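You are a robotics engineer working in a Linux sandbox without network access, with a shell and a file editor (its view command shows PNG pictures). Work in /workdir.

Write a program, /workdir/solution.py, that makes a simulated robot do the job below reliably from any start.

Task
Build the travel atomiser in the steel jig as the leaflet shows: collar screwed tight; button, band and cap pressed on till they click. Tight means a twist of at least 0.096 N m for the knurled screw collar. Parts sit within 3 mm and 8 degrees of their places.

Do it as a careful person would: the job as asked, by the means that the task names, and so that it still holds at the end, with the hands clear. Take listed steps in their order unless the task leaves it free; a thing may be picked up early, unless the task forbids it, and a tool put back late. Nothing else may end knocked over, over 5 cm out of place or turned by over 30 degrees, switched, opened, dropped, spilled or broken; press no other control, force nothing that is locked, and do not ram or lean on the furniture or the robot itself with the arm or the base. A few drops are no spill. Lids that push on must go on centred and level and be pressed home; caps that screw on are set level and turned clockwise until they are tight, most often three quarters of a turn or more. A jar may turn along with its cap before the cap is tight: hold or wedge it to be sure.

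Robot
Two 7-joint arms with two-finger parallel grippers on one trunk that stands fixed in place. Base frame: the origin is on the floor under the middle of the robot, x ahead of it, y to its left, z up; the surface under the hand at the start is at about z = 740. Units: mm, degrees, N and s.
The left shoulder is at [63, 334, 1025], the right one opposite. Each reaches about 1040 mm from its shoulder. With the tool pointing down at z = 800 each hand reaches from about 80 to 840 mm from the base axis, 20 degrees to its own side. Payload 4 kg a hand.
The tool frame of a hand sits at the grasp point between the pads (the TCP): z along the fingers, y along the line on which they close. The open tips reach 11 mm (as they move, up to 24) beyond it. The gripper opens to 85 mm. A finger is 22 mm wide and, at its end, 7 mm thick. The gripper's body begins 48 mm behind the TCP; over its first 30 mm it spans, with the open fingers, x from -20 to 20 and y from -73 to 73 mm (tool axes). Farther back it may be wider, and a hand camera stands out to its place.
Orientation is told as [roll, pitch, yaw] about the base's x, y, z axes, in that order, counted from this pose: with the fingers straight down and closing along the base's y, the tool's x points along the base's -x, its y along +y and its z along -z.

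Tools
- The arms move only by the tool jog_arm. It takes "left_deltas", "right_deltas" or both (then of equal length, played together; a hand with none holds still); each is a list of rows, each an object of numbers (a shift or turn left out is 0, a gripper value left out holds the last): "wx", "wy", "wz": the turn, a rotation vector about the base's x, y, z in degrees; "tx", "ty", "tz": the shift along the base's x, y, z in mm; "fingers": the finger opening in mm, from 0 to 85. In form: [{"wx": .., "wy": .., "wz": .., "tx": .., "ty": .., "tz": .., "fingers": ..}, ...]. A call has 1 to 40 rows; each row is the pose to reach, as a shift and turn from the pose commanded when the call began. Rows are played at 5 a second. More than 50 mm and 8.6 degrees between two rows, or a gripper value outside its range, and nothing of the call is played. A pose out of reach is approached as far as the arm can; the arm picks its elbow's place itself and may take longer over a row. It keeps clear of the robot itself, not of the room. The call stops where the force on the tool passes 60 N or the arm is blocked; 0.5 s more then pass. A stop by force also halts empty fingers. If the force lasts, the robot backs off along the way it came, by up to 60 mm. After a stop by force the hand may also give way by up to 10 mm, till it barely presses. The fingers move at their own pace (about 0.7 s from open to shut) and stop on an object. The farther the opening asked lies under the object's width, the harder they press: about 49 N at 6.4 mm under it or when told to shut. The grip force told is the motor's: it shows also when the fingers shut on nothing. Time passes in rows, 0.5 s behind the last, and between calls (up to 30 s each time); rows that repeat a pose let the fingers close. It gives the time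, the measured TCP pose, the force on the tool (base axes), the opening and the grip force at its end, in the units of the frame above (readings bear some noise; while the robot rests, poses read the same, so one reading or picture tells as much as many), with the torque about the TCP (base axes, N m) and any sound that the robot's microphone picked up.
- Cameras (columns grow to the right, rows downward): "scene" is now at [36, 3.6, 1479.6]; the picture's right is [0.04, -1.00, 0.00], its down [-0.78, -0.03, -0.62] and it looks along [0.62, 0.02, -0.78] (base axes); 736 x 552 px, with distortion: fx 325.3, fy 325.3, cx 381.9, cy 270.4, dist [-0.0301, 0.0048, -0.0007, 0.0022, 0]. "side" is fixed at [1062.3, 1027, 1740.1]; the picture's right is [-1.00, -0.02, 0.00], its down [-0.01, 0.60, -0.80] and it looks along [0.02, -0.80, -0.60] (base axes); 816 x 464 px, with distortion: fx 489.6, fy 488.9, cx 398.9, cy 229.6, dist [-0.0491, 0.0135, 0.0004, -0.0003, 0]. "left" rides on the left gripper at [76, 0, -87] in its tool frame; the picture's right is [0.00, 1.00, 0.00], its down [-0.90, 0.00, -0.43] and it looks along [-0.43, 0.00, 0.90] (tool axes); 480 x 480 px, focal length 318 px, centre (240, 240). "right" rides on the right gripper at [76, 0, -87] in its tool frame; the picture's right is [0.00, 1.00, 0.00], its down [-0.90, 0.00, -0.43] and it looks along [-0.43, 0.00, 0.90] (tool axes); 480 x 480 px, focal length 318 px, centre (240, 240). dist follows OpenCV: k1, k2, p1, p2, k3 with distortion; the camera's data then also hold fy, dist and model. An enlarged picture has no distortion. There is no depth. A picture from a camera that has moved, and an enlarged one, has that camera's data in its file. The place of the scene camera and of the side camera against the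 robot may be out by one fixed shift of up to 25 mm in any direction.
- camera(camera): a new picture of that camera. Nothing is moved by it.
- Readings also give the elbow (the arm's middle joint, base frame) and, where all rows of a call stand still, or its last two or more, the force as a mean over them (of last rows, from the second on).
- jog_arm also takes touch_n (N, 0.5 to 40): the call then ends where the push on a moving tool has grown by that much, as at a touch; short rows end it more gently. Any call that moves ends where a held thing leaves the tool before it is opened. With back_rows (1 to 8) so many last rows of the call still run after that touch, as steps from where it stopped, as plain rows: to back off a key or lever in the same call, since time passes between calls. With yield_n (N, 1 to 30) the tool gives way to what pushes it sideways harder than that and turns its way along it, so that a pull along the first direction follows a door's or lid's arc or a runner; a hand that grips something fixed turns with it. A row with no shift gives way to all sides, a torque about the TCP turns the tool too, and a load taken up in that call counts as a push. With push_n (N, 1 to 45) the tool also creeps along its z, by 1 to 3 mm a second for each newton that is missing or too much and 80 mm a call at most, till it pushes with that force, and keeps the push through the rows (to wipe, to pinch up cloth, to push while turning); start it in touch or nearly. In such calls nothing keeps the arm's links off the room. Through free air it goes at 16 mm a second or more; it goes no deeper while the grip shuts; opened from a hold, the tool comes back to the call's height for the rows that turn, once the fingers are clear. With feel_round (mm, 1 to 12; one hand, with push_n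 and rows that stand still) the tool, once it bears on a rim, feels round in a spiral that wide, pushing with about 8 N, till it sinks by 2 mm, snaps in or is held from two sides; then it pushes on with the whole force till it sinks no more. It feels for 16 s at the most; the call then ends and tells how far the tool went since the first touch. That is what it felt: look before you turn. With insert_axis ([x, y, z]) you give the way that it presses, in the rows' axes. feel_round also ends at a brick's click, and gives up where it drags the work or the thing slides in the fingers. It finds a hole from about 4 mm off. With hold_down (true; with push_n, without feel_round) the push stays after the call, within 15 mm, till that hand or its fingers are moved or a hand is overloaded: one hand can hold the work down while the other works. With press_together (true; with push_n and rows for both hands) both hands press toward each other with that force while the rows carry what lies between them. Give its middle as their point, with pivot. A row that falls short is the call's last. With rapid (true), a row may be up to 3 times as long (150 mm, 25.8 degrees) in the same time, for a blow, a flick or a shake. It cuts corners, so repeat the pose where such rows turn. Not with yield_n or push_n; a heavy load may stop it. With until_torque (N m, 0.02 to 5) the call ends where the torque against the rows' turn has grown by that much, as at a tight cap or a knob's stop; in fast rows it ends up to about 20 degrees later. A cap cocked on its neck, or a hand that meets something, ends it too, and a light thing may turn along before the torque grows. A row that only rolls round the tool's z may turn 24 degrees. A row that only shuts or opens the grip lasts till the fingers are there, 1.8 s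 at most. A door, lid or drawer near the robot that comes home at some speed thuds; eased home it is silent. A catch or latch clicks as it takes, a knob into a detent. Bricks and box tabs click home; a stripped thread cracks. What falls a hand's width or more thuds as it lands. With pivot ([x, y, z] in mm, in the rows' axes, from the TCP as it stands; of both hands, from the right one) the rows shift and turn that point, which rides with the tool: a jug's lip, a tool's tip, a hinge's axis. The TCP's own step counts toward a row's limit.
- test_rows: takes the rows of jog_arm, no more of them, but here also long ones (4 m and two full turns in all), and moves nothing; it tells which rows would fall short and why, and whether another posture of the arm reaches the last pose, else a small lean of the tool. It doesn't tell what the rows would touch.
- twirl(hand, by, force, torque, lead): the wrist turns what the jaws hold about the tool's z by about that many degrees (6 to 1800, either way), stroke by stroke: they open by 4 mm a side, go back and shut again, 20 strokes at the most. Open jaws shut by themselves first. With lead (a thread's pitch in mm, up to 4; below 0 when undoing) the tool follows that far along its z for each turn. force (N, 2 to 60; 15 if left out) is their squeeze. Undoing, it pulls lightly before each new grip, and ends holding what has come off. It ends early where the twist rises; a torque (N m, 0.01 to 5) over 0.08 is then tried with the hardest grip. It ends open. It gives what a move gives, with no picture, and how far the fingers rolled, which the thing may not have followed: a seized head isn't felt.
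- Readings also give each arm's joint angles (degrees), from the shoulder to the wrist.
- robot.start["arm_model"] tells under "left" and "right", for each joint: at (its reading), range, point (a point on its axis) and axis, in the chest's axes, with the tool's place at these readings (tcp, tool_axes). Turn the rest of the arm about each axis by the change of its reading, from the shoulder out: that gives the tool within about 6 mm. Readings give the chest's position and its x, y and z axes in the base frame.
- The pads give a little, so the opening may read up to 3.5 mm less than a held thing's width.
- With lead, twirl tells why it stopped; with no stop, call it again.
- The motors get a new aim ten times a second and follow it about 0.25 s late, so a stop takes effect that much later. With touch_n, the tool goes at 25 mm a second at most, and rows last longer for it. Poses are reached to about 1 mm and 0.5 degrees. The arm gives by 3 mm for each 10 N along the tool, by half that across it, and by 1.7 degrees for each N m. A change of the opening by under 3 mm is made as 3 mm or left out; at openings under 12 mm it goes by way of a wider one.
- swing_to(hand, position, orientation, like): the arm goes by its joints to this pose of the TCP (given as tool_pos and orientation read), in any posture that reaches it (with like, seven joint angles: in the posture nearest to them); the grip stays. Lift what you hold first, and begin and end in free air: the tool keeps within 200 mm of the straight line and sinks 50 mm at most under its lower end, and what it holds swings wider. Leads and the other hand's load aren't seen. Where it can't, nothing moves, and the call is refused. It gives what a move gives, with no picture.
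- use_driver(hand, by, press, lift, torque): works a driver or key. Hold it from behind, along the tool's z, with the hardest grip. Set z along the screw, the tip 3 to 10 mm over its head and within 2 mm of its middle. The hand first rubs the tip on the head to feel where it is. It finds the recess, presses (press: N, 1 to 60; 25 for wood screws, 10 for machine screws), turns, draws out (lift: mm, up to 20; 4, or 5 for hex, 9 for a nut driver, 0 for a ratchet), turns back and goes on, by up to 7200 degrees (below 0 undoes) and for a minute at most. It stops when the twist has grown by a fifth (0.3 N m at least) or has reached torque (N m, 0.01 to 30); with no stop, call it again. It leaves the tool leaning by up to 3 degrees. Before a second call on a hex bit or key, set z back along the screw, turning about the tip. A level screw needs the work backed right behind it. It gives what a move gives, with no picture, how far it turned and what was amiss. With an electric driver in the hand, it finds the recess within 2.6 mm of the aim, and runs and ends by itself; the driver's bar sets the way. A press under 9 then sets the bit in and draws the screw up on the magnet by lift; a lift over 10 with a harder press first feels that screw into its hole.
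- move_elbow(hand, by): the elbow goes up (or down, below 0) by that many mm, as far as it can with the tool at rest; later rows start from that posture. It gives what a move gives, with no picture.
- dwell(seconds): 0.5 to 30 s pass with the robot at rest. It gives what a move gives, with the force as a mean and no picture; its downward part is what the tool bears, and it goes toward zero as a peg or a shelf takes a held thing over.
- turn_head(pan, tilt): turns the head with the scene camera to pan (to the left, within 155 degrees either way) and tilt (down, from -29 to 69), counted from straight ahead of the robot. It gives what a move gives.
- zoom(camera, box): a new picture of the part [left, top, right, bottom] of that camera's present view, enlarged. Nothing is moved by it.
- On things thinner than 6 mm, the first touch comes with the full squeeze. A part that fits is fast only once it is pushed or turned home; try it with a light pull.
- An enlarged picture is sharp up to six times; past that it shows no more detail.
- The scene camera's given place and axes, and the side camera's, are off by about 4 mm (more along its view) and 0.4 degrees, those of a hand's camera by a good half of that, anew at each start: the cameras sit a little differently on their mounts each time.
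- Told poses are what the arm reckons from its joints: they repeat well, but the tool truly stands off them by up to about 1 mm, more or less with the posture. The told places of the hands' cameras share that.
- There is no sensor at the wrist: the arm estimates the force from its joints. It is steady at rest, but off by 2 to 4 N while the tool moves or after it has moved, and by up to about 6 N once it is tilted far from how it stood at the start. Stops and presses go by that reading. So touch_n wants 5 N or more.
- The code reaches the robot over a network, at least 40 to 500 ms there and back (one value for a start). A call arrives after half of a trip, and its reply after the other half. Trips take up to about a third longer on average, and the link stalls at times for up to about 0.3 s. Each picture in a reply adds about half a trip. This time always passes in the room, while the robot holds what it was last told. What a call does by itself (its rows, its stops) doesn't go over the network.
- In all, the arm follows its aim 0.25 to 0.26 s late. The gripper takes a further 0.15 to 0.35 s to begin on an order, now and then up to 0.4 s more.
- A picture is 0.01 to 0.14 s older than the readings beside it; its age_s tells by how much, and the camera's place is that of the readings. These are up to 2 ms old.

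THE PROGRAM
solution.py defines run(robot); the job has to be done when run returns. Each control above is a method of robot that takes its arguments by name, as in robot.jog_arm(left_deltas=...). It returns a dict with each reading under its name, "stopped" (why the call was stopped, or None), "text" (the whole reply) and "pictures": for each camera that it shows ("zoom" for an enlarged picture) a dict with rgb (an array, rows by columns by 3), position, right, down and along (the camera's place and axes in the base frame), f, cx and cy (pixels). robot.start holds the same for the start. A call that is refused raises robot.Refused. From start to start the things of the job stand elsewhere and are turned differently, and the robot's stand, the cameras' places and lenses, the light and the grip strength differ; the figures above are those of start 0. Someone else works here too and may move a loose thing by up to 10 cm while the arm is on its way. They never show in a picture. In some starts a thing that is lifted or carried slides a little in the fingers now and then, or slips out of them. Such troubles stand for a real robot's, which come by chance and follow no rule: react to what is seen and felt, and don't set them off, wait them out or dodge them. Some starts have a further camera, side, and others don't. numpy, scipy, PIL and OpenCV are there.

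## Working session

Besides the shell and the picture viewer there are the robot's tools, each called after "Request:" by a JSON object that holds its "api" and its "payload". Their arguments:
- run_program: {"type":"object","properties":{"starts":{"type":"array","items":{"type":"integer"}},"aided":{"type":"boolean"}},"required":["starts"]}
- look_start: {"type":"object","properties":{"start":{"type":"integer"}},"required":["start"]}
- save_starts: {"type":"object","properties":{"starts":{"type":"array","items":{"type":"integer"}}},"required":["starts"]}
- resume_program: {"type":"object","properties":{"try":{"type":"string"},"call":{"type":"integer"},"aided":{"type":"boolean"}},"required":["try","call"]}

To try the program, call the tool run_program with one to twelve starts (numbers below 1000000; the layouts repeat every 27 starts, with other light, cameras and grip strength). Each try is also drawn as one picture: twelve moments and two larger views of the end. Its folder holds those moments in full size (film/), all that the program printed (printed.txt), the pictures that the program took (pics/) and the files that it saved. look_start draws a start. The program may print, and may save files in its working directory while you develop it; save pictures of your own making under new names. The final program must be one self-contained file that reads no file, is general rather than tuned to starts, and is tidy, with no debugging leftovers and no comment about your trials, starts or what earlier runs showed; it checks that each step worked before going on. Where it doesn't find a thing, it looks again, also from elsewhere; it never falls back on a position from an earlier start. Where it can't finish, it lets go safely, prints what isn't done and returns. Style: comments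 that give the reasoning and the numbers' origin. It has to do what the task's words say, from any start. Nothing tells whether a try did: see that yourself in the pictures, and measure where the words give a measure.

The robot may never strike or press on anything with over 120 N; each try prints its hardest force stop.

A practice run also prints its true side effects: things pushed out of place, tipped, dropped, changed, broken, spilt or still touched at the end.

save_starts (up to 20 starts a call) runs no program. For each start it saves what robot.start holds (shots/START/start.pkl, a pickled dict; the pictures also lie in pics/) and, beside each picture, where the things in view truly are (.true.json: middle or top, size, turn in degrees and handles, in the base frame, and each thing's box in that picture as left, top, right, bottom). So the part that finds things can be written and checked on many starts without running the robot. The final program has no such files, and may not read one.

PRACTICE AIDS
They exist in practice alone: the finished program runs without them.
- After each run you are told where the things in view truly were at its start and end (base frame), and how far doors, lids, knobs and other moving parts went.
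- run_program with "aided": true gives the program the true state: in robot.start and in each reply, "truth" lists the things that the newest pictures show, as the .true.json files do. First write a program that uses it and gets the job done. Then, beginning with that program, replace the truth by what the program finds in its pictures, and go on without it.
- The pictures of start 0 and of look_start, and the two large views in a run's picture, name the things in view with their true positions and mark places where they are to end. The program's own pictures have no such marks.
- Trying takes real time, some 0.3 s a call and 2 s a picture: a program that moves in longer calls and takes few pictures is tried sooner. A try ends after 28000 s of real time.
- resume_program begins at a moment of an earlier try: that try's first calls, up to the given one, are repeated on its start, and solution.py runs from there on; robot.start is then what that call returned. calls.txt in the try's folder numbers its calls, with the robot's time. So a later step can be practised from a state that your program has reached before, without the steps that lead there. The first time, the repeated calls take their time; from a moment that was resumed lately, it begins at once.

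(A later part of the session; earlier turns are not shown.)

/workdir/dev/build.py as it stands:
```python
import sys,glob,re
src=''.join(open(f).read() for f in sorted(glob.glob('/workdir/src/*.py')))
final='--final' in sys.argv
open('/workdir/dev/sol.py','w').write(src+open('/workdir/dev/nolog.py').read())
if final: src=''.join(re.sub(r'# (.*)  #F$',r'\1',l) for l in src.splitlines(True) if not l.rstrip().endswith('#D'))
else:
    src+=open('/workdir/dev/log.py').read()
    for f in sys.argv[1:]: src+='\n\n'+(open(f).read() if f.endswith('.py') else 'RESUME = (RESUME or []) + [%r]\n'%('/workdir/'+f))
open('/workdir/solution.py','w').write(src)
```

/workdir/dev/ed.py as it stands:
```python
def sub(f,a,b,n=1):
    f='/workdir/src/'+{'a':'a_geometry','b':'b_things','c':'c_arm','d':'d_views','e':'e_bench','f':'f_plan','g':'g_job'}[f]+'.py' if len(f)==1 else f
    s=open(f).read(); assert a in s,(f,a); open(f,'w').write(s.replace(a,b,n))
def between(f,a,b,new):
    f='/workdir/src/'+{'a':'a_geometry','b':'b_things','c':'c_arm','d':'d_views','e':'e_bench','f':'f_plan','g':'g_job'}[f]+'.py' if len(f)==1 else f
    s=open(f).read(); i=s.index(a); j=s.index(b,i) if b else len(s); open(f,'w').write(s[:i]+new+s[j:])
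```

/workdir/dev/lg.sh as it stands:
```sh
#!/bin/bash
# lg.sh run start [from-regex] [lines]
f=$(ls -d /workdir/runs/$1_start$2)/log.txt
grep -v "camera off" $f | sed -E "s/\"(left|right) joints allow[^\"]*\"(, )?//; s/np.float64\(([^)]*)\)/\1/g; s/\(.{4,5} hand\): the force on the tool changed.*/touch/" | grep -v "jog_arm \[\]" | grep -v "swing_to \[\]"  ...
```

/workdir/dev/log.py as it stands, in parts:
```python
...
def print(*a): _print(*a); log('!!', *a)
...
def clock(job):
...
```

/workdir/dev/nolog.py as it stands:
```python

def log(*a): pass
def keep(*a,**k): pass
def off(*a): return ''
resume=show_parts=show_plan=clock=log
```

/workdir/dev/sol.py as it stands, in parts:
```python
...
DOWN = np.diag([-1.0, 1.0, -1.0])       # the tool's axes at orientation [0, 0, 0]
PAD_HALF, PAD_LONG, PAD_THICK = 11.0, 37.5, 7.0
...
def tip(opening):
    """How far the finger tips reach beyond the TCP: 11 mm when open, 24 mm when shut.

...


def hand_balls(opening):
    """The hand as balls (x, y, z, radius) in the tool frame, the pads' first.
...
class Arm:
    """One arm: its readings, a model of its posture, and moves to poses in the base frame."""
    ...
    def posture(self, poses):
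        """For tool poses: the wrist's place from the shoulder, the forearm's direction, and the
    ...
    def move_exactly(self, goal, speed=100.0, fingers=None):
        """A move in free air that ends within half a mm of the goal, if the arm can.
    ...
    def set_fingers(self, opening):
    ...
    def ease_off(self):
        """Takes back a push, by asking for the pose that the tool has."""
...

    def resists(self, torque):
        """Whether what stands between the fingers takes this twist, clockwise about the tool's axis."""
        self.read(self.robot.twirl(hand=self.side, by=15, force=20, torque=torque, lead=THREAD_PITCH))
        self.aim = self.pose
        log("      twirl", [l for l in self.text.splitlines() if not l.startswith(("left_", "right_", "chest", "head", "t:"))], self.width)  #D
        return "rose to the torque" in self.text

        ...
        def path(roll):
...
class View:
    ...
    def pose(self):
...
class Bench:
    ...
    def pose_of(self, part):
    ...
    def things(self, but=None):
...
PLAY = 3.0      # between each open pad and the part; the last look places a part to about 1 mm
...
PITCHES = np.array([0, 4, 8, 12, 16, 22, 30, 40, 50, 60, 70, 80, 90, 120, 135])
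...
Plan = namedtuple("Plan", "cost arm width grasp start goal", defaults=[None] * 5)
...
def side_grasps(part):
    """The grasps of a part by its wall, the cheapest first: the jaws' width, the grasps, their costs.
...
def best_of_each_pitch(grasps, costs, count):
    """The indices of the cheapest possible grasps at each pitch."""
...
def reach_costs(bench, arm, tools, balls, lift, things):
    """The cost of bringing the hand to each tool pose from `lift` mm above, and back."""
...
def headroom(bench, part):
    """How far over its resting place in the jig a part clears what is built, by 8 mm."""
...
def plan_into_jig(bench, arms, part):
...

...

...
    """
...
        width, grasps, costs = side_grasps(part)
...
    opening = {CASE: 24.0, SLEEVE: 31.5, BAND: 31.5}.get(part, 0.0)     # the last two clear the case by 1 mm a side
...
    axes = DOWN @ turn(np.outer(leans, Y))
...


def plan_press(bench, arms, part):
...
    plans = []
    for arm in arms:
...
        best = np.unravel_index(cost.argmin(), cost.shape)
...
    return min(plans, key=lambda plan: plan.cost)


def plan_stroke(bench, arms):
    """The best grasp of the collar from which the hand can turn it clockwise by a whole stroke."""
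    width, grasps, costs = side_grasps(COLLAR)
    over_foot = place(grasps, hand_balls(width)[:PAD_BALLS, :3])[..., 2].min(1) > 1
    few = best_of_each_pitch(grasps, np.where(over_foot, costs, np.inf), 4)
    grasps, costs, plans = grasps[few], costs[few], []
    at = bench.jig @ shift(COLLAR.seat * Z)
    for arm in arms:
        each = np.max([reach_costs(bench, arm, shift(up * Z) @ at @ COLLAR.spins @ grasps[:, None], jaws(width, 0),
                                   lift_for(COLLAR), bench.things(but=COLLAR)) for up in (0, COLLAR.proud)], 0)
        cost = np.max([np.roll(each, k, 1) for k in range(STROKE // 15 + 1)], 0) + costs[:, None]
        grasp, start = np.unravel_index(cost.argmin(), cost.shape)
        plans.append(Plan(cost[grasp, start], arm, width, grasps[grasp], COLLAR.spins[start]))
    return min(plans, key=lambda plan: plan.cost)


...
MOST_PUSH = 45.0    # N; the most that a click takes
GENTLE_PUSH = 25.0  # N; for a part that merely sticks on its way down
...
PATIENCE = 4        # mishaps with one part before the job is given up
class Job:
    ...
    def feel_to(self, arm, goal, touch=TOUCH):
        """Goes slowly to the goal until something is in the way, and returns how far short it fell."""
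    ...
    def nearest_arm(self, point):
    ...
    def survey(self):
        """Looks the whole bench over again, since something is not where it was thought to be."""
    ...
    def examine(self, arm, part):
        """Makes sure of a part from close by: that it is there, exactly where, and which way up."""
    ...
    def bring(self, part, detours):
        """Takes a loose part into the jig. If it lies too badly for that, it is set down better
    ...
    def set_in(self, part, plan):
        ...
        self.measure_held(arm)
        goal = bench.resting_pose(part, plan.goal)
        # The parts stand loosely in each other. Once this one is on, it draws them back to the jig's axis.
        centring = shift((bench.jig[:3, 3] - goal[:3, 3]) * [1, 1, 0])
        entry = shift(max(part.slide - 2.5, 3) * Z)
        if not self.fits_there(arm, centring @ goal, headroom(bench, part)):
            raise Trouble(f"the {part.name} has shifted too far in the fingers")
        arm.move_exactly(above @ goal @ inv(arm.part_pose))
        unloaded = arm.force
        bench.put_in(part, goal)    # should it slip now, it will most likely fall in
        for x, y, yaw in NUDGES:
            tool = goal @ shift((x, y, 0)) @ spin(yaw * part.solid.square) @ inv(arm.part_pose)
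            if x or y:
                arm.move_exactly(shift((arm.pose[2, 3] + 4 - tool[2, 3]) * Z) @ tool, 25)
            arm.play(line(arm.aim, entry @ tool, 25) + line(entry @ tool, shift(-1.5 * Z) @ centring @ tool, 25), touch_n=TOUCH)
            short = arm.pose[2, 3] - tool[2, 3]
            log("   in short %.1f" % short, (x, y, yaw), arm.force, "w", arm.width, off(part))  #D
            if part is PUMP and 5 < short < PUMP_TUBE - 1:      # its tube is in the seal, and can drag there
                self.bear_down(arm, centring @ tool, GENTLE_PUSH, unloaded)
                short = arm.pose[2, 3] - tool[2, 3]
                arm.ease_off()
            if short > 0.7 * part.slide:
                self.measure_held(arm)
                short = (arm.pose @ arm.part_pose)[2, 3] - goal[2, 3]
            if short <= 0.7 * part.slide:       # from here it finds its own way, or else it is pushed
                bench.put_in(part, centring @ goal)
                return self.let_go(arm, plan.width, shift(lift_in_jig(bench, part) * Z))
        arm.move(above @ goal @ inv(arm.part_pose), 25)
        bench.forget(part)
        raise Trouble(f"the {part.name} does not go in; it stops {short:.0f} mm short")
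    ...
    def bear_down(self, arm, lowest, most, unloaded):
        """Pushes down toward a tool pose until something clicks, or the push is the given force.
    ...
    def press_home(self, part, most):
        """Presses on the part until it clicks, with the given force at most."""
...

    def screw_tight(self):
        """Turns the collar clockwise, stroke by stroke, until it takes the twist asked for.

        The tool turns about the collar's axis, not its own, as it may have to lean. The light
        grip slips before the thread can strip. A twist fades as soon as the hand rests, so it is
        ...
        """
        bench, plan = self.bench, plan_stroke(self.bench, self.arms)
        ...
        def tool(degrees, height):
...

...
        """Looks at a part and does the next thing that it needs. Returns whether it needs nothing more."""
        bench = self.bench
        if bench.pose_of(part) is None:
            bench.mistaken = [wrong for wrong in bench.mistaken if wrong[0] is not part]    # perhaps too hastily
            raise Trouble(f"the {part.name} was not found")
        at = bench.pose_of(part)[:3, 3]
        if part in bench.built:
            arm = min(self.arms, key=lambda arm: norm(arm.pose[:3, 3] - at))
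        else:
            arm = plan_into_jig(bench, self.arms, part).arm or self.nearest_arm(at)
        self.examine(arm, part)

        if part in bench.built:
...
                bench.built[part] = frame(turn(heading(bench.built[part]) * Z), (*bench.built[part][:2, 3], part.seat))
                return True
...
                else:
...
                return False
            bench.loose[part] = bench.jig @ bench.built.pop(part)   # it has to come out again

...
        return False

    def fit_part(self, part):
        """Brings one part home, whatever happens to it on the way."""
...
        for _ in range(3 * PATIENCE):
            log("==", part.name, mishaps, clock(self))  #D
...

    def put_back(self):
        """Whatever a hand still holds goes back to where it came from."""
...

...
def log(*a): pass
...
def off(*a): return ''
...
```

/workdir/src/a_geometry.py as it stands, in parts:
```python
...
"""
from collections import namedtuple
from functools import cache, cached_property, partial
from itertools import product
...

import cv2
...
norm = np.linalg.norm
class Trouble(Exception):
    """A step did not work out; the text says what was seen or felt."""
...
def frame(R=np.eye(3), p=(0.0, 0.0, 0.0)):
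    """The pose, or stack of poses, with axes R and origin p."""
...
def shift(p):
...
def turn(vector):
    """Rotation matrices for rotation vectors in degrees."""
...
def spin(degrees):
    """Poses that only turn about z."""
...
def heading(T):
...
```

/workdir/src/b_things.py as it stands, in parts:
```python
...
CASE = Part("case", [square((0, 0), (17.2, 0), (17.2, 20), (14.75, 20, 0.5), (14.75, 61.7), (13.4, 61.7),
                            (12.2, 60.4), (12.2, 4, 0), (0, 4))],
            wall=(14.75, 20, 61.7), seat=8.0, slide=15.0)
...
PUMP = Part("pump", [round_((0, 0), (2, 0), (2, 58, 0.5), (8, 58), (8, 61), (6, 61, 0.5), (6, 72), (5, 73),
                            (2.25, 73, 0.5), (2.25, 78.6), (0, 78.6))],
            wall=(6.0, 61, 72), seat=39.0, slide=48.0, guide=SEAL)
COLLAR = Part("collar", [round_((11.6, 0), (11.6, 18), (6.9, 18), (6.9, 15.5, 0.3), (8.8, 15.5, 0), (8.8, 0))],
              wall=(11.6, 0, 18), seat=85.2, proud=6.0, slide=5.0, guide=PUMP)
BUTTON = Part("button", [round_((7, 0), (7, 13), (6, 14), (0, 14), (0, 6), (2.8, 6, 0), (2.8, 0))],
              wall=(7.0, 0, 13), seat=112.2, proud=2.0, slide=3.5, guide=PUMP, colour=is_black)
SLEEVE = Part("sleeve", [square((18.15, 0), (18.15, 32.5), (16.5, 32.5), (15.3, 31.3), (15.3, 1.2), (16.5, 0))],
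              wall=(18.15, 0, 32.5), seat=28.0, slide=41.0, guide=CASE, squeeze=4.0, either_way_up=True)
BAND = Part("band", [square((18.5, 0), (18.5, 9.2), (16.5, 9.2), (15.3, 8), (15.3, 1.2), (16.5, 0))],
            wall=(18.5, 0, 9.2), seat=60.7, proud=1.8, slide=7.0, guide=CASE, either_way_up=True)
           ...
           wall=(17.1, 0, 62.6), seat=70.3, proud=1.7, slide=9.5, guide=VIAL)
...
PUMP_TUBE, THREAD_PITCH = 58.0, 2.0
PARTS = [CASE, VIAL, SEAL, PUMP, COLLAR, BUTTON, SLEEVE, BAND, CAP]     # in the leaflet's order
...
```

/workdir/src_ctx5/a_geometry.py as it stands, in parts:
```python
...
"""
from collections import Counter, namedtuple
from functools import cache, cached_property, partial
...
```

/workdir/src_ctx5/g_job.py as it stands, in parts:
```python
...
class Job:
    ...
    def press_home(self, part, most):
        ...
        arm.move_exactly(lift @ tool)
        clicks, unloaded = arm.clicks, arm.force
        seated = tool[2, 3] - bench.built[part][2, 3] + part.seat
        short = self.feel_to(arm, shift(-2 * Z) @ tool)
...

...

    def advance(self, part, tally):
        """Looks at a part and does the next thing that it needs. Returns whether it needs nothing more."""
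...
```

```bash
cd /workdir; cat > tmp/e.py <<'EOF'
import sys; sys.path.insert(0,'/workdir/dev')
from ed import *
between('c','    def push(self, way, force):','    def resists(','')
between('f','def plan_press(','def plan_stroke(','''def press_grasps(part):
    """The opening of the jaws, and the tool poses from which they can press a part down, with their costs.

    A narrow top would cock under a finger tip, so such a part is held by its wall. The others
    are pressed with the tips: shut on a closed top, or else on both sides of its ring.
    """
    if part in NARROW:
        width, grasps, costs = side_grasps(part)
        few = best_of_each_pitch(grasps, costs, 4)
        return width + 2 * PLAY, grasps[few], costs[few]
    opening = {CASE: 24.0, SLEEVE: 31.5, BAND: 31.5}.get(part, 0.0)     # the last two clear the case by 1 mm a side
    leans = np.union1d(PITCHES, -PITCHES)
    leans = leans[abs(leans) <= 30]
    axes = DOWN @ turn(np.outer(leans, Y))
    # A tip that leans bears on its lower edge, so that goes over the part's middle.
    bearing = np.outer(PAD_HALF * np.sign(-axes[:, 2, 0].round(6)), X) + tip(opening) * Z
    return opening, frame(axes, part.solid.top * Z - (axes @ bearing[..., None])[..., 0]), (leans / 20) ** 2


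def plan_press(bench, arms, part):
    """The best way to press a part down. The tool leans where the arm would not reach otherwise."""
    opening, grasps, costs = press_grasps(part)
    grasps = spin(np.arange(0, 360, 90 if part.solid.square and opening else 15))[:, None] @ grasps
    tools = bench.jig @ shift((bench.built[part][2, 3] + (-part.proud if part in NARROW else 3)) * Z) @ grasps
    plans = []
    for arm in arms:
        cost = costs + reach_costs(bench, arm, tools, hand_balls(opening), headroom(bench, part) + 25, bench.things(but=part))
        best = np.unravel_index(cost.argmin(), cost.shape)
        plans.append(Plan(cost[best], arm, opening, grasps[best]))
    return min(plans, key=lambda plan: plan.cost)


''')
sub('b','''PUMP_TUBE, THREAD_PITCH''','''NARROW = (PUMP, BUTTON)
PUMP_TUBE, THREAD_PITCH''')
between('g','        clicks, unloaded = arm.clicks, arm.force\n        short = self.feel_to(arm, shift(-2 * Z) @ tool)','    def screw_tight(','''        unloaded = arm.force
        short = self.feel_to(arm, tool)
        if short < (2.5 if part in NARROW else 4):
            if part in NARROW:
                arm.set_fingers(part.width - part.squeeze)
            # The aim lies 7 mm beyond the seat, as the parts and the pads give under the push.
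            self.bear_down(arm, shift((part.seat - bench.built[part][2, 3] - 7) * Z) @ tool, most, unloaded)
            log("   pressed short %.1f" % short, arm.force - unloaded, arm.clicks, off(part))  #D
            arm.ease_off()
            bench.built[part][2, 3] += arm.pose[2, 3] - tool[2, 3]
        arm.set_fingers(plan.width)
        arm.move_exactly(lift @ tool, 60)

''')
between('g','    def advance(self, part, tally):','    def put_back(','''    def advance(self, part, so_far):
        """Looks at a part and does the next thing that it needs. Returns whether it needs nothing more."""
        bench = self.bench
        if bench.pose_of(part) is None:
            bench.mistaken = [wrong for wrong in bench.mistaken if wrong[0] is not part]    # perhaps too hastily
            raise Trouble(f"the {part.name} was not found")
        at = bench.pose_of(part)[:3, 3]
        if part in bench.built:
            arm = min(self.arms, key=lambda arm: norm(arm.pose[:3, 3] - at))
        else:
            arm = plan_into_jig(bench, self.arms, part).arm or self.nearest_arm(at)
        self.examine(arm, part)

        if part in bench.built:
            # The pictures give a height to 1.5 mm, so only the click or the twist tells that a part is fast.
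            high, margin = bench.built[part][2, 3] - part.seat, 3 if so_far.presses else 2
            fast = so_far.tight if part is COLLAR else self.clicks > so_far.clicks or not part.proud
            stuck = high > part.proud + margin
            if fast and abs(high) < margin:
                bench.built[part] = frame(turn(heading(bench.built[part]) * Z), (*bench.built[part][:2, 3], part.seat))
                return True
            if high > -3 and so_far.presses < (1 if stuck else 3):
                so_far.presses += 1
                if part is COLLAR and not stuck:
                    so_far.tight = self.screw_tight()
                else:
                    self.press_home(part, MOST_PUSH if part.proud and not stuck else GENTLE_PUSH)
                return False
            bench.loose[part] = bench.jig @ bench.built.pop(part)   # it has to come out again

        so_far.clicks, so_far.presses, so_far.tight = self.clicks, 0, False
        so_far.handlings += 1
        self.bring(part, so_far.handlings - 1)
        return False

    def fit_part(self, part):
        """Brings one part home, whatever happens to it on the way."""
        so_far = SimpleNamespace(clicks=self.clicks, presses=0, tight=False, handlings=0)
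        mishaps, upset = 0, False
        for _ in range(3 * PATIENCE):
            log("==", part.name, mishaps, clock(self))  #D
            try:
                if upset:
                    self.put_back()
                    if part not in self.bench.built:
                        self.survey()
                upset = False
                if self.advance(part, so_far):
                    return
            except (Trouble, self.robot.Refused) as trouble:
                print(f"At the {part.name}: {trouble}.")
                mishaps, upset = mishaps + 1, True
                if mishaps == PATIENCE:
                    break
        raise Trouble(f"the {part.name} could not be fitted")

''')
sub('a','from collections import Counter, namedtuple','from collections import namedtuple')
sub('a','from itertools import product\n','from itertools import product\nfrom types import SimpleNamespace\n')
EOF
python tmp/e.py; grep -n "Counter" src/*.py; python dev/build.py runs/028_start12/state_395.pkl; python -c "import solution"
```

```text
(no output)
```

Request:
{"api": "resume_program", "payload": {"try": "028_start12", "call": 395, "aided": true}}

```text
start 12: the program ran to its end; ended at 1436 s after 386 calls; force stops 0; side effects: none; picture: runs/032_start12/film.png
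truly, at the start (base frame, mm): square atomiser case middle [704.0, -180.0, 783.0], turned 11.0 degrees; square refill vial middle [556.0, 138.0, 763.0], turned -174.0 degrees; neck seal middle [765.0, -160.0, 764.0], turned 90.0 degrees; atomiser pump middle [660.0, 110.0, 795.0], turned 90.0 degrees; leather case sleeve middle [634.0, -31.0, 768.0], turned -139.0 degrees; knurled screw collar middle [716.0, -256.0, 761.0], turned 126.0 degrees; spray button middle [659.0, 176.0, 747.0], turned -49.0 degrees; copper trim band middle [625.0, -294.0, 752.0], turned 130.0 degrees; tall atomiser cap middle [610.0, -219.0, 769.0], turned -19.0 degrees; atomiser leaflet middle [437.0, -34.0, 873.0], turned 92.0 degrees; atomiser parts board middle [705.0, -60.0, 777.0], turned 90.0 degrees; steel atomiser jig middle [735.0, -60.0, 764.0], turned 90.0 degrees
truly, at the end (base frame, mm): square atomiser case middle [736.0, -60.0, 791.0], turned 0.0 degrees; square refill vial middle [736.0, -60.0, 804.0], turned 90.0 degrees; leather case sleeve middle [736.0, -60.0, 796.0], turned -179.0 degrees; knurled screw collar middle [736.0, -60.0, 846.0], turned 34.0 degrees; copper trim band middle [736.0, -60.0, 818.0], turned 179.0 degrees; tall atomiser cap middle [736.0, -60.0, 854.0], turned -179.0 degrees
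At the band: the band is no longer where it was.
At the cap: the right arm was stopped on its way.
At the cap: the right arm was stopped on its way.
At the cap: the cap slipped out of the fingers.
The atomiser is built.
```

```bash
cd /workdir; dev/lg.sh 032 12 | grep -v "^ \(case\|vial\|neck\|pump\|collar\) "
```

```text
== button 0 call 395 t 789 real 0 cpu 1
 examine 0.92 of [92.] moved [-1.6 0.2 -0.6] tilt 0.3 ERR [-0.4 -1.4 0.2] tilt 0 IN [-1.6 0.2 1.4] 3.9
 plan press button 0.1 right w 20 pitch 12 [-4.3 -1.2 22. ]
 jig 0.97 422 [-1. 0.2 0.1] 0.1
 button 0.83 85 [-0.5 0.4 1.4] 3.9
 press [ 0.4 -0.1 1.2] z 8.6 [-0.7 0.5] [ 0.7 -0.5 -0.2]
 press [-0.3 -0.2 4.7] z 8.5 [ 0.7 -0.2] [-0. -0.3 -3.1]
 press [ 0.1 -0.6 7.7] z 8.3 [ 0.8 -0.1] [-0.9 -0.2 -5.9]
 press [ 0.2 -0.8 10.5] z 8.2 [ 0.4 -0. ] [-1.4 -0.2 -8.8]
 press [-0.3 -1. 13.6] z 8.2 [0.9 0.3] [ -2.3 -0.5 -11.8]
 press [-0.1 -0.5 14.8] z 8.1 [0.8 0.2] [ -3.2 -0.8 -14.7]
 press [ 0.1 0.1 17.4] z 7.9 [0.6 0.5] [ -3.8 -1.3 -17.5]
 press [ 0.8 0.8 17.7] z 5.2 [-0.1 0.2] [ -3.7 -1.5 -17.8]
 press [ 0.2 0. 17.8] z 2.1 [ 0.5 -0. ] [ -4.2 -1.4 -17.7]
 press [ 0.2 -0.2 20.7] z 1.8 [0.3 0.1] [ -4.5 -1.5 -20.4]
 press [-0.1 0. 22.6] z 1.7 [0.5 0.2] [ -5.1 -1.7 -23.3]
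 > 425 jog_arm ['heard: snap']
 pressed short -0.1 [-0.6 -0.5 27.5] 1 TRUE [735.0, -59.0] [864.0, 878.0] tilt 0 yaw 46.0
== button 0 call 428 t 843 real 68 cpu 2
 examine 0.94 of [94.] moved [1.2 0.2 6.1] tilt 0.0 ERR [-0.2 -0.9 1.1] tilt 0 IN [0.7 0.5 1.3] -5.4
== sleeve 0 call 436 t 855 real 77 cpu 2
 examine 0.93 of [93.] moved [ 0.9 -0.5 -0.1] tilt 0.4 ERR [ 0.3 -0.4 0.1] tilt 0
 plan jig sleeve 0.9 left w 36 pitch 30 [-10. 0. 35.]
 hover 0.96 357 [ 0.2 0.2 -0.2]
 grip short -0.2 w 36.0 [0.6 0. 0.4]
 jig 0.99 336 [ 1.3 0. -0.2] -0.1
 held 0.99 290 [-0.4 0. 0.3] [ 0. -0.9 0.2] w 36.0 ERR [ 0.7 -0.3 -0.5] tilt 0
 in short 0.4 (0, 0, 0) [-2.3 0.6 4.2] w 36.0 TRUE [736.0, -60.0] [780.0, 813.0] tilt 0 yaw -180.0
== sleeve 0 call 464 t 912 real 137 cpu 9
 examine 0.95 of [95.] moved [-0.1 -0.2 1. ] tilt 0.2 ERR [ 0.2 -0.6 0.7] tilt 0 IN [-0.1 -0.2 1. ] 0.2
== band 0 call 472 t 926 real 148 cpu 9
 examine 0.93 of [93.] moved [1. 0.2 0.6] tilt 17.8 ERR [ 0.5 -0.1 0.5] tilt 18
 plan jig band 0.9 right w 37 pitch 12 [ 4.6 0. 25.1]
 hover 0.10 426 [ 0.3 0.1 -0. ]
!! At the band: the band is no longer where it was.
== band 1 call 487 t 955 real 170 cpu 11
survey: board 0.8093691017880501 [-0.9 -0.2 0. ]
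parts cap [ 610. -220. 768.] t90 ERR [-0. -0.7 -1. ] tilt 90 | band [ 565. -348. 747.] t2 ERR [-0.2 -0.2 2.8] tilt 0 MISSING []
 examine 0.95 of [95.] moved [ 0.8 -0.1 -1.9] tilt 0.1 ERR [ 0.6 -0.2 0.9] tilt 0
 plan jig band 1.1 right w 37 pitch 12 [ 4.6 0. 25.1]
 hover 0.99 425 [-0. 0.4 -0.3]
 grip short -0.4 w 36.8 [-0.3 -0.7 0.7]
 jig 1.00 396 [-0.3 0.5 0.2] -0.1
 held 0.92 417 [-0.3 -0.1 0.7] [-0. -0.3 0. ] w 36.8 ERR [-0.5 0.3 -0.8] tilt 0
 in short -0.0 (0, 0, 0) [-0.4 -0.3 3.4] w 36.8 TRUE [736.0, -59.0] [814.0, 824.0] tilt 1 yaw -180.0
== band 1 call 546 t 1052 real 254 cpu 22
 examine 0.95 of [95.] moved [0.7 0.1 0.6] tilt 1.5 ERR [-0.2 -0.8 0.4] tilt 0 IN [ 0.7 -0. 2.4] 0.3
 plan press band 0.8 right w 32 pitch 16 [ 4.1 -0. 34.9]
 jig 0.93 384 [-0.2 -0.1 -0. ] 0.0
 button 0.86 78 [ 0.7 0.3 -0. ] -5.4
 sleeve 0.65 85 [-0.5 -0. 0. ] 0.7
 band 0.97 326 [0.9 0.4 2.4] 0.5
 press [1. 0.1 0.9] z 9.9 [-0.2 -0.2] [ 0.2 0.2 -0.5]
 press [ 0.5 -0.4 3.4] z 9.5 [ 0.3 -0.2] [-0.1 0.5 -3.1]
 press [ 0. -1. 6.4] z 9.1 [0.3 0.1] [-0.3 0.3 -5.7]
 press [-0.3 -0.7 8.8] z 8.9 [0.4 0.1] [-0.8 0.2 -8.5]
 press [ 0.5 -0.7 12.1] z 8.7 [0.4 0.3] [ -1.2 -0.2 -11.3]
 press [-1. -1. 15.6] z 8.8 [0.9 1.5] [ -2.1 -1.7 -14.4]
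 press [ 0.9 0.1 17.7] z 8.8 [0.7 1.2] [ -2.9 -2.9 -17.4]
 press [ 0.5 0.7 21. ] z 8.9 [0.5 0.4] [ -3.4 -3.3 -20.5]
 press [ 0.5 0.5 24.2] z 8.7 [0.3 0.2] [ -3.6 -3.4 -23.3]
 > 570 jog_arm ['heard: snap']
 pressed short 0.5 [-0.6 -0.2 26.4] 2 TRUE [736.0, -59.0] [813.0, 822.0] tilt 0 yaw 179.0
 > 571 jog_arm ['stopped in row 2 (right hand): the held thing left the tool; the commanded pose is now the measured one']
== band 1 call 573 t 1095 real 299 cpu 24
 examine 0.93 of [93.] moved [ 0.7 -0.6 0.5] tilt 1.9 ERR [ 0.5 -1.1 1.2] tilt 0 IN [ 1.6 -0.2 2.3] -0.8
== cap 0 call 582 t 1110 real 310 cpu 25
 examine 0.98 of [98. 75.] moved [1. 0.7 1. ] tilt 89.6 ERR [1. 0.1 0.1] tilt 90
 plan jig cap 1.0 right w 34 pitch 30 [-11.3 0. 53.6]
 > 594 jog_arm ['the right forearm leant on something, up to 68 N', 'hardest press of base, trunk or arm so far: 67 N', 'stopped in row 20 (right
!! At the cap: the right arm was stopped on its way.
== cap 1 call 594 t 1134 real 329 cpu 28
 > 596 jog_arm ['hardest press of base, trunk or arm so far: 67 N']
 > 598 jog_arm ['hardest press of base, trunk or arm so far: 67 N']
 > 599 jog_arm ['hardest press of base, trunk or arm so far: 67 N']
 > 600 jog_arm ['hardest press of base, trunk or arm so far: 67 N']
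 > 603 jog_arm ['hardest press of base, trunk or arm so far: 67 N']
 > 604 jog_arm ['hardest press of base, trunk or arm so far: 67 N']
 > 607 jog_arm ['hardest press of base, trunk or arm so far: 67 N']
 > 608 jog_arm ['hardest press of base, trunk or arm so far: 67 N']
 > 609 jog_arm ['hardest press of base, trunk or arm so far: 67 N']
 > 612 jog_arm ['hardest press of base, trunk or arm so far: 67 N']
 > 614 jog_arm ['hardest press of base, trunk or arm so far: 67 N']
 > 615 jog_arm ['hardest press of base, trunk or arm so far: 67 N']
 > 618 jog_arm ['hardest press of base, trunk or arm so far: 67 N']
 > 619 jog_arm ['hardest press of base, trunk or arm so far: 67 N']
 > 620 jog_arm ['hardest press of base, trunk or arm so far: 67 N']
 > 623 jog_arm ['hardest press of base, trunk or arm so far: 67 N']
 > 624 jog_arm ['hardest press of base, trunk or arm so far: 67 N']
survey: board 0.8443334842557138 [ 0.9 -0.8 0. ]
parts cap [ 610. -219. 769.] t90 ERR [ 0.3 -0.5 0.2] tilt 90 MISSING []
 > 627 jog_arm ['hardest press of base, trunk or arm so far: 67 N']
 > 628 jog_arm ['hardest press of base, trunk or arm so far: 67 N']
 > 629 jog_arm ['hardest press of base, trunk or arm so far: 67 N']
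 > 632 jog_arm ['hardest press of base, trunk or arm so far: 67 N']
 > 633 jog_arm ['hardest press of base, trunk or arm so far: 67 N']
 > 634 jog_arm ['hardest press of base, trunk or arm so far: 67 N']
 examine 0.96 of [96. 74.] moved [ 0.5 0.8 -0.2] tilt 89.6 ERR [0.8 0.3 0. ] tilt 90
 plan jig cap 1.0 right w 34 pitch 30 [-11.3 0. 53.6]
 > 637 jog_arm ['the right forearm leant on something, up to 67 N', 'hardest press of base, trunk or arm so far: 67 N', 'stopped in row 19 (right
!! At the cap: the right arm was stopped on its way.
== cap 2 call 637 t 1203 real 383 cpu 36
 > 639 jog_arm ['hardest press of base, trunk or arm so far: 67 N']
 > 641 jog_arm ['hardest press of base, trunk or arm so far: 67 N']
 > 642 jog_arm ['hardest press of base, trunk or arm so far: 67 N']
 > 643 jog_arm ['hardest press of base, trunk or arm so far: 67 N']
 > 646 jog_arm ['hardest press of base, trunk or arm so far: 67 N']
 > 647 jog_arm ['hardest press of base, trunk or arm so far: 67 N']
 > 648 jog_arm ['hardest press of base, trunk or arm so far: 67 N']
 > 651 jog_arm ['hardest press of base, trunk or arm so far: 67 N']
 > 652 jog_arm ['hardest press of base, trunk or arm so far: 67 N']
 > 655 jog_arm ['hardest press of base, trunk or arm so far: 67 N']
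 > 657 jog_arm ['hardest press of base, trunk or arm so far: 67 N']
 > 658 jog_arm ['hardest press of base, trunk or arm so far: 67 N']
 > 661 jog_arm ['hardest press of base, trunk or arm so far: 67 N']
 > 662 jog_arm ['hardest press of base, trunk or arm so far: 67 N']
 > 665 jog_arm ['hardest press of base, trunk or arm so far: 67 N']
 > 666 jog_arm ['hardest press of base, trunk or arm so far: 67 N']
 > 667 jog_arm ['hardest press of base, trunk or arm so far: 67 N']
survey: board 0.8767276596936312 [-0.5 0.5 0. ]
parts cap [ 610. -220. 768.] t90 ERR [-0.1 -0.5 -0.7] tilt 90 MISSING []
 > 670 jog_arm ['hardest press of base, trunk or arm so far: 67 N']
 > 671 jog_arm ['hardest press of base, trunk or arm so far: 67 N']
 > 672 jog_arm ['hardest press of base, trunk or arm so far: 67 N']
 > 675 jog_arm ['hardest press of base, trunk or arm so far: 67 N']
 > 676 jog_arm ['hardest press of base, trunk or arm so far: 67 N']
 > 677 jog_arm ['hardest press of base, trunk or arm so far: 67 N']
 examine 0.96 of [96. 73.] moved [0.8 0.6 1. ] tilt 89.6 ERR [0.7 0.1 0.4] tilt 90
 plan jig cap 1.1 right w 34 pitch 50 [17.2 0. 37.5]
 > 680 jog_arm ['hardest press of base, trunk or arm so far: 67 N']
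 > 681 jog_arm ['hardest press of base, trunk or arm so far: 67 N']
 hover 0.99 251 [-0.2 -0.4 -0. ]
 > 683 jog_arm ['hardest press of base, trunk or arm so far: 67 N']
 > 684 jog_arm ['hardest press of base, trunk or arm so far: 67 N']
 grip short -0.1 w 34.0 [ 0. -0.9 -1.2]
 > 685 jog_arm ['hardest press of base, trunk or arm so far: 67 N', 'stopped in row 12 (right hand): the held thing left the tool; the commanded 
!! At the cap: the cap slipped out of the fingers.
== cap 3 call 685 t 1281 real 449 cpu 44
 > 687 jog_arm ['hardest press of base, trunk or arm so far: 67 N']
 > 689 jog_arm ['hardest press of base, trunk or arm so far: 67 N']
 > 690 jog_arm ['hardest press of base, trunk or arm so far: 67 N']
 > 691 jog_arm ['hardest press of base, trunk or arm so far: 67 N']
 > 694 jog_arm ['hardest press of base, trunk or arm so far: 67 N']
 > 695 jog_arm ['hardest press of base, trunk or arm so far: 67 N']
 > 696 jog_arm ['hardest press of base, trunk or arm so far: 67 N']
 > 699 jog_arm ['hardest press of base, trunk or arm so far: 67 N']
 > 700 jog_arm ['hardest press of base, trunk or arm so far: 67 N']
 > 703 jog_arm ['hardest press of base, trunk or arm so far: 67 N']
 > 705 jog_arm ['hardest press of base, trunk or arm so far: 67 N']
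 > 706 jog_arm ['hardest press of base, trunk or arm so far: 67 N']
 > 709 jog_arm ['hardest press of base, trunk or arm so far: 67 N']
 > 710 jog_arm ['hardest press of base, trunk or arm so far: 67 N']
 > 713 jog_arm ['hardest press of base, trunk or arm so far: 67 N']
 > 714 jog_arm ['hardest press of base, trunk or arm so far: 67 N']
survey: board 0.844276093061636 [-0.2 0.2 0. ]
parts cap [ 565. -246. 759.] t89 ERR [-1. -1.3 1.8] tilt 90 MISSING []
 > 717 jog_arm ['hardest press of base, trunk or arm so far: 67 N']
 > 718 jog_arm ['hardest press of base, trunk or arm so far: 67 N']
 > 721 jog_arm ['hardest press of base, trunk or arm so far: 67 N']
 > 722 jog_arm ['hardest press of base, trunk or arm so far: 67 N']
 examine 0.99 of [99. 76.] moved [ 0.9 1.5 -1.8] tilt 89.8 ERR [-0.1 0.1 0. ] tilt 90
 plan jig cap 3.9 right w 34 pitch 90 [22.5 0. 12. ]
 > 725 jog_arm ['hardest press of base, trunk or arm so far: 67 N']
 > 726 jog_arm ['hardest press of base, trunk or arm so far: 67 N']
 hover 0.97 251 [-0.1 0. -0.1]
 > 728 jog_arm ['hardest press of base, trunk or arm so far: 67 N']
 > 729 jog_arm ['hardest press of base, trunk or arm so far: 67 N']
 grip short -0.0 w 34.0 [ 0.5 0.9 -1.6]
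 > 730 jog_arm ['hardest press of base, trunk or arm so far: 67 N']
 > 732 jog_arm ['hardest press of base, trunk or arm so far: 67 N']
 > 733 jog_arm ['hardest press of base, trunk or arm so far: 67 N']
 jig 0.79 37 [1.8 1.1 0. ] 0.2
 held 0.95 252 [0.2 0. 0.4] [ 0. -0.1 0.1] w 34.0 ERR [-0.5 0.4 0.3] tilt 0
 > 736 jog_arm ['hardest press of base, trunk or arm so far: 67 N']
 > 737 jog_arm ['hardest press of base, trunk or arm so far: 67 N']
 in short 1.2 (0, 0, 0) [-1. 0.6 2.2] w 34.0 TRUE [736.0, -60.0] [824.0, 887.0] tilt 0 yaw -179.0
 > 738 jog_arm ['hardest press of base, trunk or arm so far: 67 N']
 > 739 jog_arm ['hardest press of base, trunk or arm so far: 67 N']
== cap 3 call 739 t 1374 real 533 cpu 57
 > 741 jog_arm ['hardest press of base, trunk or arm so far: 67 N']
 > 742 jog_arm ['hardest press of base, trunk or arm so far: 67 N']
 > 743 jog_arm ['hardest press of base, trunk or arm so far: 67 N']
 > 746 jog_arm ['hardest press of base, trunk or arm so far: 67 N']
 > 747 jog_arm ['hardest press of base, trunk or arm so far: 67 N']
 > 748 jog_arm ['hardest press of base, trunk or arm so far: 67 N']
 examine 0.96 of [96.] moved [ 0.7 -0.1 1. ] tilt 0.5 ERR [-0.1 -0.2 0.9] tilt 0 IN [0.9 0.1 2.7] 1.1
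 plan press cap 1.0 right w 0 pitch 16 [ 3.8 1. 88.9]
 > 751 jog_arm ['hardest press of base, trunk or arm so far: 67 N']
 > 752 jog_arm ['hardest press of base, trunk or arm so far: 67 N']
 > 753 jog_arm ['hardest press of base, trunk or arm so far: 67 N']
 jig 0.88 388 [-0.5 -0.3 0.1] 0.1
 button 0.00 0 [ 0.4 0.4 -0. ] -5.4
 sleeve 0.86 51 [-0.1 -0.1 0. ] 1.0
 band 0.96 110 [0.7 0. 0. ] -0.2
 cap 0.99 134 [ 0.3 -0. 2.7] 1.0
 > 755 jog_arm ['hardest press of base, trunk or arm so far: 67 N']
 > 756 jog_arm ['hardest press of base, trunk or arm so far: 67 N']
 > 757 jog_arm ['hardest press of base, trunk or arm so far: 67 N']
 press [1.4 1.1 1.8] z 9.7 [-0.2 -0.1] [0.2 0.1 0.1]
 > 758 jog_arm ['hardest press of base, trunk or arm so far: 67 N']
 press [1.1 1. 4.9] z 9.5 [0.2 0.1] [ 0.2 0.1 -2.7]
 > 759 jog_arm ['hardest press of base, trunk or arm so far: 67 N']
 press [0.8 0.2 7.6] z 9.5 [0.9 0.6] [-0.6 -0.4 -5.7]
 > 760 jog_arm ['hardest press of base, trunk or arm so far: 67 N']
 press [0.9 0.8 9.4] z 9.3 [0.6 0.3] [-1.1 -0.7 -8.5]
 > 761 jog_arm ['hardest press of base, trunk or arm so far: 67 N']
 press [ 1. 0.1 12.4] z 9.2 [0.2 0.4] [ -1.3 -1. -11.4]
 > 762 jog_arm ['hardest press of base, trunk or arm so far: 67 N']
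 press [ 0.5 0.5 15.6] z 9.1 [ 0.1 -0.1] [ -1.2 -0.9 -14.3]
 > 763 jog_arm ['hardest press of base, trunk or arm so far: 67 N']
 press [ 0.2 0.1 18.2] z 9.0 [0.6 0.2] [ -1.8 -1.1 -17.2]
 > 764 jog_arm ['hardest press of base, trunk or arm so far: 67 N']
 press [-0.3 0.5 21. ] z 8.9 [0.7 0.3] [ -2.5 -1.4 -20.1]
 > 765 jog_arm ['heard: snap', 'hardest press of base, trunk or arm so far: 67 N']
 pressed short -0.1 [-1.1 0.9 24. ] 3 TRUE [737.0, -60.0] [822.0, 886.0] tilt 0 yaw -179.0
 > 766 jog_arm ['hardest press of base, trunk or arm so far: 67 N']
 > 767 jog_arm ['hardest press of base, trunk or arm so far: 67 N']
 > 768 jog_arm ['hardest press of base, trunk or arm so far: 67 N']
 > 769 jog_arm ['hardest press of base, trunk or arm so far: 67 N']
== cap 3 call 769 t 1417 real 581 cpu 58
 > 771 jog_arm ['hardest press of base, trunk or arm so far: 67 N']
 > 772 jog_arm ['hardest press of base, trunk or arm so far: 67 N']
 > 773 jog_arm ['hardest press of base, trunk or arm so far: 67 N']
 > 776 jog_arm ['hardest press of base, trunk or arm so far: 67 N']
 > 777 jog_arm ['hardest press of base, trunk or arm so far: 67 N']
 > 778 jog_arm ['hardest press of base, trunk or arm so far: 67 N']
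 examine 0.98 of [98.] moved [1.2 0.7 0.3] tilt 0.5 ERR [0.1 0.1 1. ] tilt 0 IN [1.3 0.7 1.7] 1.3
 > 781 jog_arm ['hardest press of base, trunk or arm so far: 67 N']
!! The atomiser is built.
end call 781 t 1436 real 596 cpu 59
```

```bash
cd /workdir; sed -i 's/grep -v "camera off" $f |/grep -v "camera off" $f | sed -E "s\/.hardest press of base[^N]*N.(, )?\/\/" |/' dev/lg.sh; grep "leant" runs/*/log.txt | cut -c1-330; ls runs/032_start12/film; sed -n 1,3p runs/032_start12/calls.txt; cat > tmp/exp1.py <<'EOF'
_play = Arm.play
def _p(self, poses, fingers=None, **guard):
    r = _play(self, poses, fingers, **guard)
    if 'leant' in self.text:
        log(self.text); log('model', self.posture(self.pose), self.shoulder)
        pickle.dump((poses, self.pose, self.joints, self.text), open('leant.pkl', 'wb'))
        raise SystemError
    return r
Arm.play = _p
EOF
python dev/build.py tmp/exp1.py runs/032_start12/state_582.pkl
```

```text
runs/025_start2/log.txt:      > 213 jog_arm ['the right wrist leant on something, up to 10 N']
runs/025_start2/log.txt:      > 214 jog_arm ['the right wrist leant on something, up to 6 N']
runs/032_start12/log.txt:      > 594 jog_arm ['the right forearm leant on something, up to 68 N', 'hardest press of base, trunk or arm so far: 67 N', 'stopped in row 20 (right hand): the arm was blocked (forearm on something outside); the commanded pose is now the measured one']
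runs/032_start12/log.txt:      > 637 jog_arm ['the right forearm leant on something, up to 67 N', 'hardest press of base, trunk or arm so far: 67 N', 'stopped in row 19 (right hand): the arm was blocked (forearm on something outside); the commanded pose is now the measured one']
00_788s.png
01_830s.png
02_876s.png
03_925s.png
04_975s.png
05_1026s.png
06_1140s.png
07_1203s.png
08_1268s.png
09_1335s.png
10_1406s.png
11_1436s.png
1 1.1 s jog_arm
2 10.9 s swing_to
3 12.2 s jog_arm
```

Request:
{"api": "resume_program", "payload": {"try": "032_start12", "call": 582, "aided": true}}

```text
start 12: the program ran to its end; ended at 1135 s after 12 calls; force stops 0; side effects: none; picture: runs/033_start12/film.png
truly, at the start (base frame, mm): square atomiser case middle [704.0, -180.0, 783.0], turned 11.0 degrees; square refill vial middle [556.0, 138.0, 763.0], turned -174.0 degrees; neck seal middle [765.0, -160.0, 764.0], turned 90.0 degrees; atomiser pump middle [660.0, 110.0, 795.0], turned 90.0 degrees; leather case sleeve middle [634.0, -31.0, 768.0], turned -139.0 degrees; knurled screw collar middle [716.0, -256.0, 761.0], turned 126.0 degrees; spray button middle [659.0, 176.0, 747.0], turned -49.0 degrees; copper trim band middle [625.0, -294.0, 752.0], turned 130.0 degrees; tall atomiser cap middle [610.0, -219.0, 769.0], turned -19.0 degrees; atomiser leaflet middle [437.0, -34.0, 873.0], turned 92.0 degrees; atomiser parts board middle [705.0, -60.0, 777.0], turned 90.0 degrees; steel atomiser jig middle [735.0, -60.0, 764.0], turned 90.0 degrees
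truly, at the end (base frame, mm): square atomiser case middle [736.0, -60.0, 791.0], turned 1.0 degrees; square refill vial middle [736.0, -60.0, 804.0], turned 91.0 degrees; atomiser pump middle [735.0, -59.0, 830.0], turned 73.0 degrees; leather case sleeve middle [736.0, -60.0, 796.0], turned -179.0 degrees; knurled screw collar middle [736.0, -60.0, 846.0], turned 35.0 degrees; spray button middle [735.0, -59.0, 871.0], turned 45.0 degrees; copper trim band middle [736.0, -60.0, 819.0], turned -179.0 degrees; tall atomiser cap middle [610.0, -219.0, 769.0], turned -11.0 degrees; atomiser parts board middle [705.0, -60.0, 777.0], turned 90.0 degrees; steel atomiser jig middle [735.0, -60.0, 764.0], turned 90.0 degrees; atomiser leaflet middle [444.0, -28.0, 873.0], turned 91.0 degrees
CRASH ~~~^^^^^^^^^^^^^^^^^^^^^^^^^^^^^^^^^^^^^^^^^
  File "solution.py", line 1539, in travel
    if not self.follow_route(arm, goal, narrower):
           ~~~~~~~~~~~~~~~~~^^^^^^^^^^^^^^^^^^^^^
  File "solution.py", line 1524, in follow_route
    if not arm.play(path + [goal], fingers):
           ~~~~~~~~^^^^^^^^^^^^^^^^^^^^^^^^
  File "solution.py", line 2101, in _p
    raise SystemError
SystemError
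```

```bash
cd /workdir; head -40 runs/033_start12/log.txt | cut -c1-250
```

```text
== cap 0 call 582 t 1110 real 0 cpu 1
   examine 0.98 of [98. 74.] moved [0.8 0.6 1.2] tilt 89.6 ERR [ 0.8 -0.1  0.3] tilt 90
   plan jig cap 1.0 right w 34 pitch 30 [-11.3   0.   53.6]
      > 594 jog_arm ['the right forearm leant on something, up to 68 N', 'hardest press of base, trunk or arm so far: 67 N', 'stopped in row 20 (right hand): the arm was blocked (forearm on something outside); the commanded pose is now the measured o
t: 1134.5
left_tool_pos: [429.5, 560.2, 1150.6]
left_orientation: [0.0, 0.0, 139.9]
left_contact_force: [1.1, 0.3, -1.0]
left_torque: [-0.17, 0.23, 0.12]
left_grip_width: 84.8
left_gripper_force: 0.0
left_joint angles: [-15.7, 17.3, 24.7, 67.8, -7.2, 96.4, 78.7]
left_elbow: [181.0, 370.1, 1426.0]
right_tool_pos: [601.5, -192.8, 879.4]
right_orientation: [16.5, 51.0, 126.7]
right_contact_force: [1.3, -0.6, -2.6]
right_torque: [-0.35, 0.06, -0.13]
right_grip_width: 40.0
right_gripper_force: 0.0
right_joint angles: [69.2, 84.9, 91.6, 71.7, -34.8, 77.3, -63.2]
right_elbow: [220.0, 58.0, 1056.1]
right joints allow a turn about the tool's z of: [130.0, -290.0]
the right forearm leant on something, up to 68 N
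chest position: [0.0, -0.0, 1024.8]
chest axes: [[1.0, 0.0, 0.0], [0.0, 1.0, 0.0], [0.0, 0.0, 1.0]]
head pan, tilt: [-10.1, 51.3]
hardest press of base, trunk or arm so far: 67 N
stops so far: 1
stopped in row 20 (right hand): the arm was blocked (forearm on something outside); the commanded pose is now the measured one
model (array([474.2, 374.6,  41.4]), array([ 0.5,  0.6, -0.6]), np.float64(92.10441944104527), np.float64(125.22075765209443)) [  60.  -330.  1024.8]
Traceback (most recent call last):
  File "solution.py", line 2090, in run
    try: _run(Spy(robot))
         ~~~~^^^^^^^^^^^^
  File "solution.py", line 2014, in run
    job.work()
    ~~~~~~~~^^
  File "solution.py", line 2002, in work
    self.fit_part(part)
    ~~~~~~~~~~~~~^^^^^^
```

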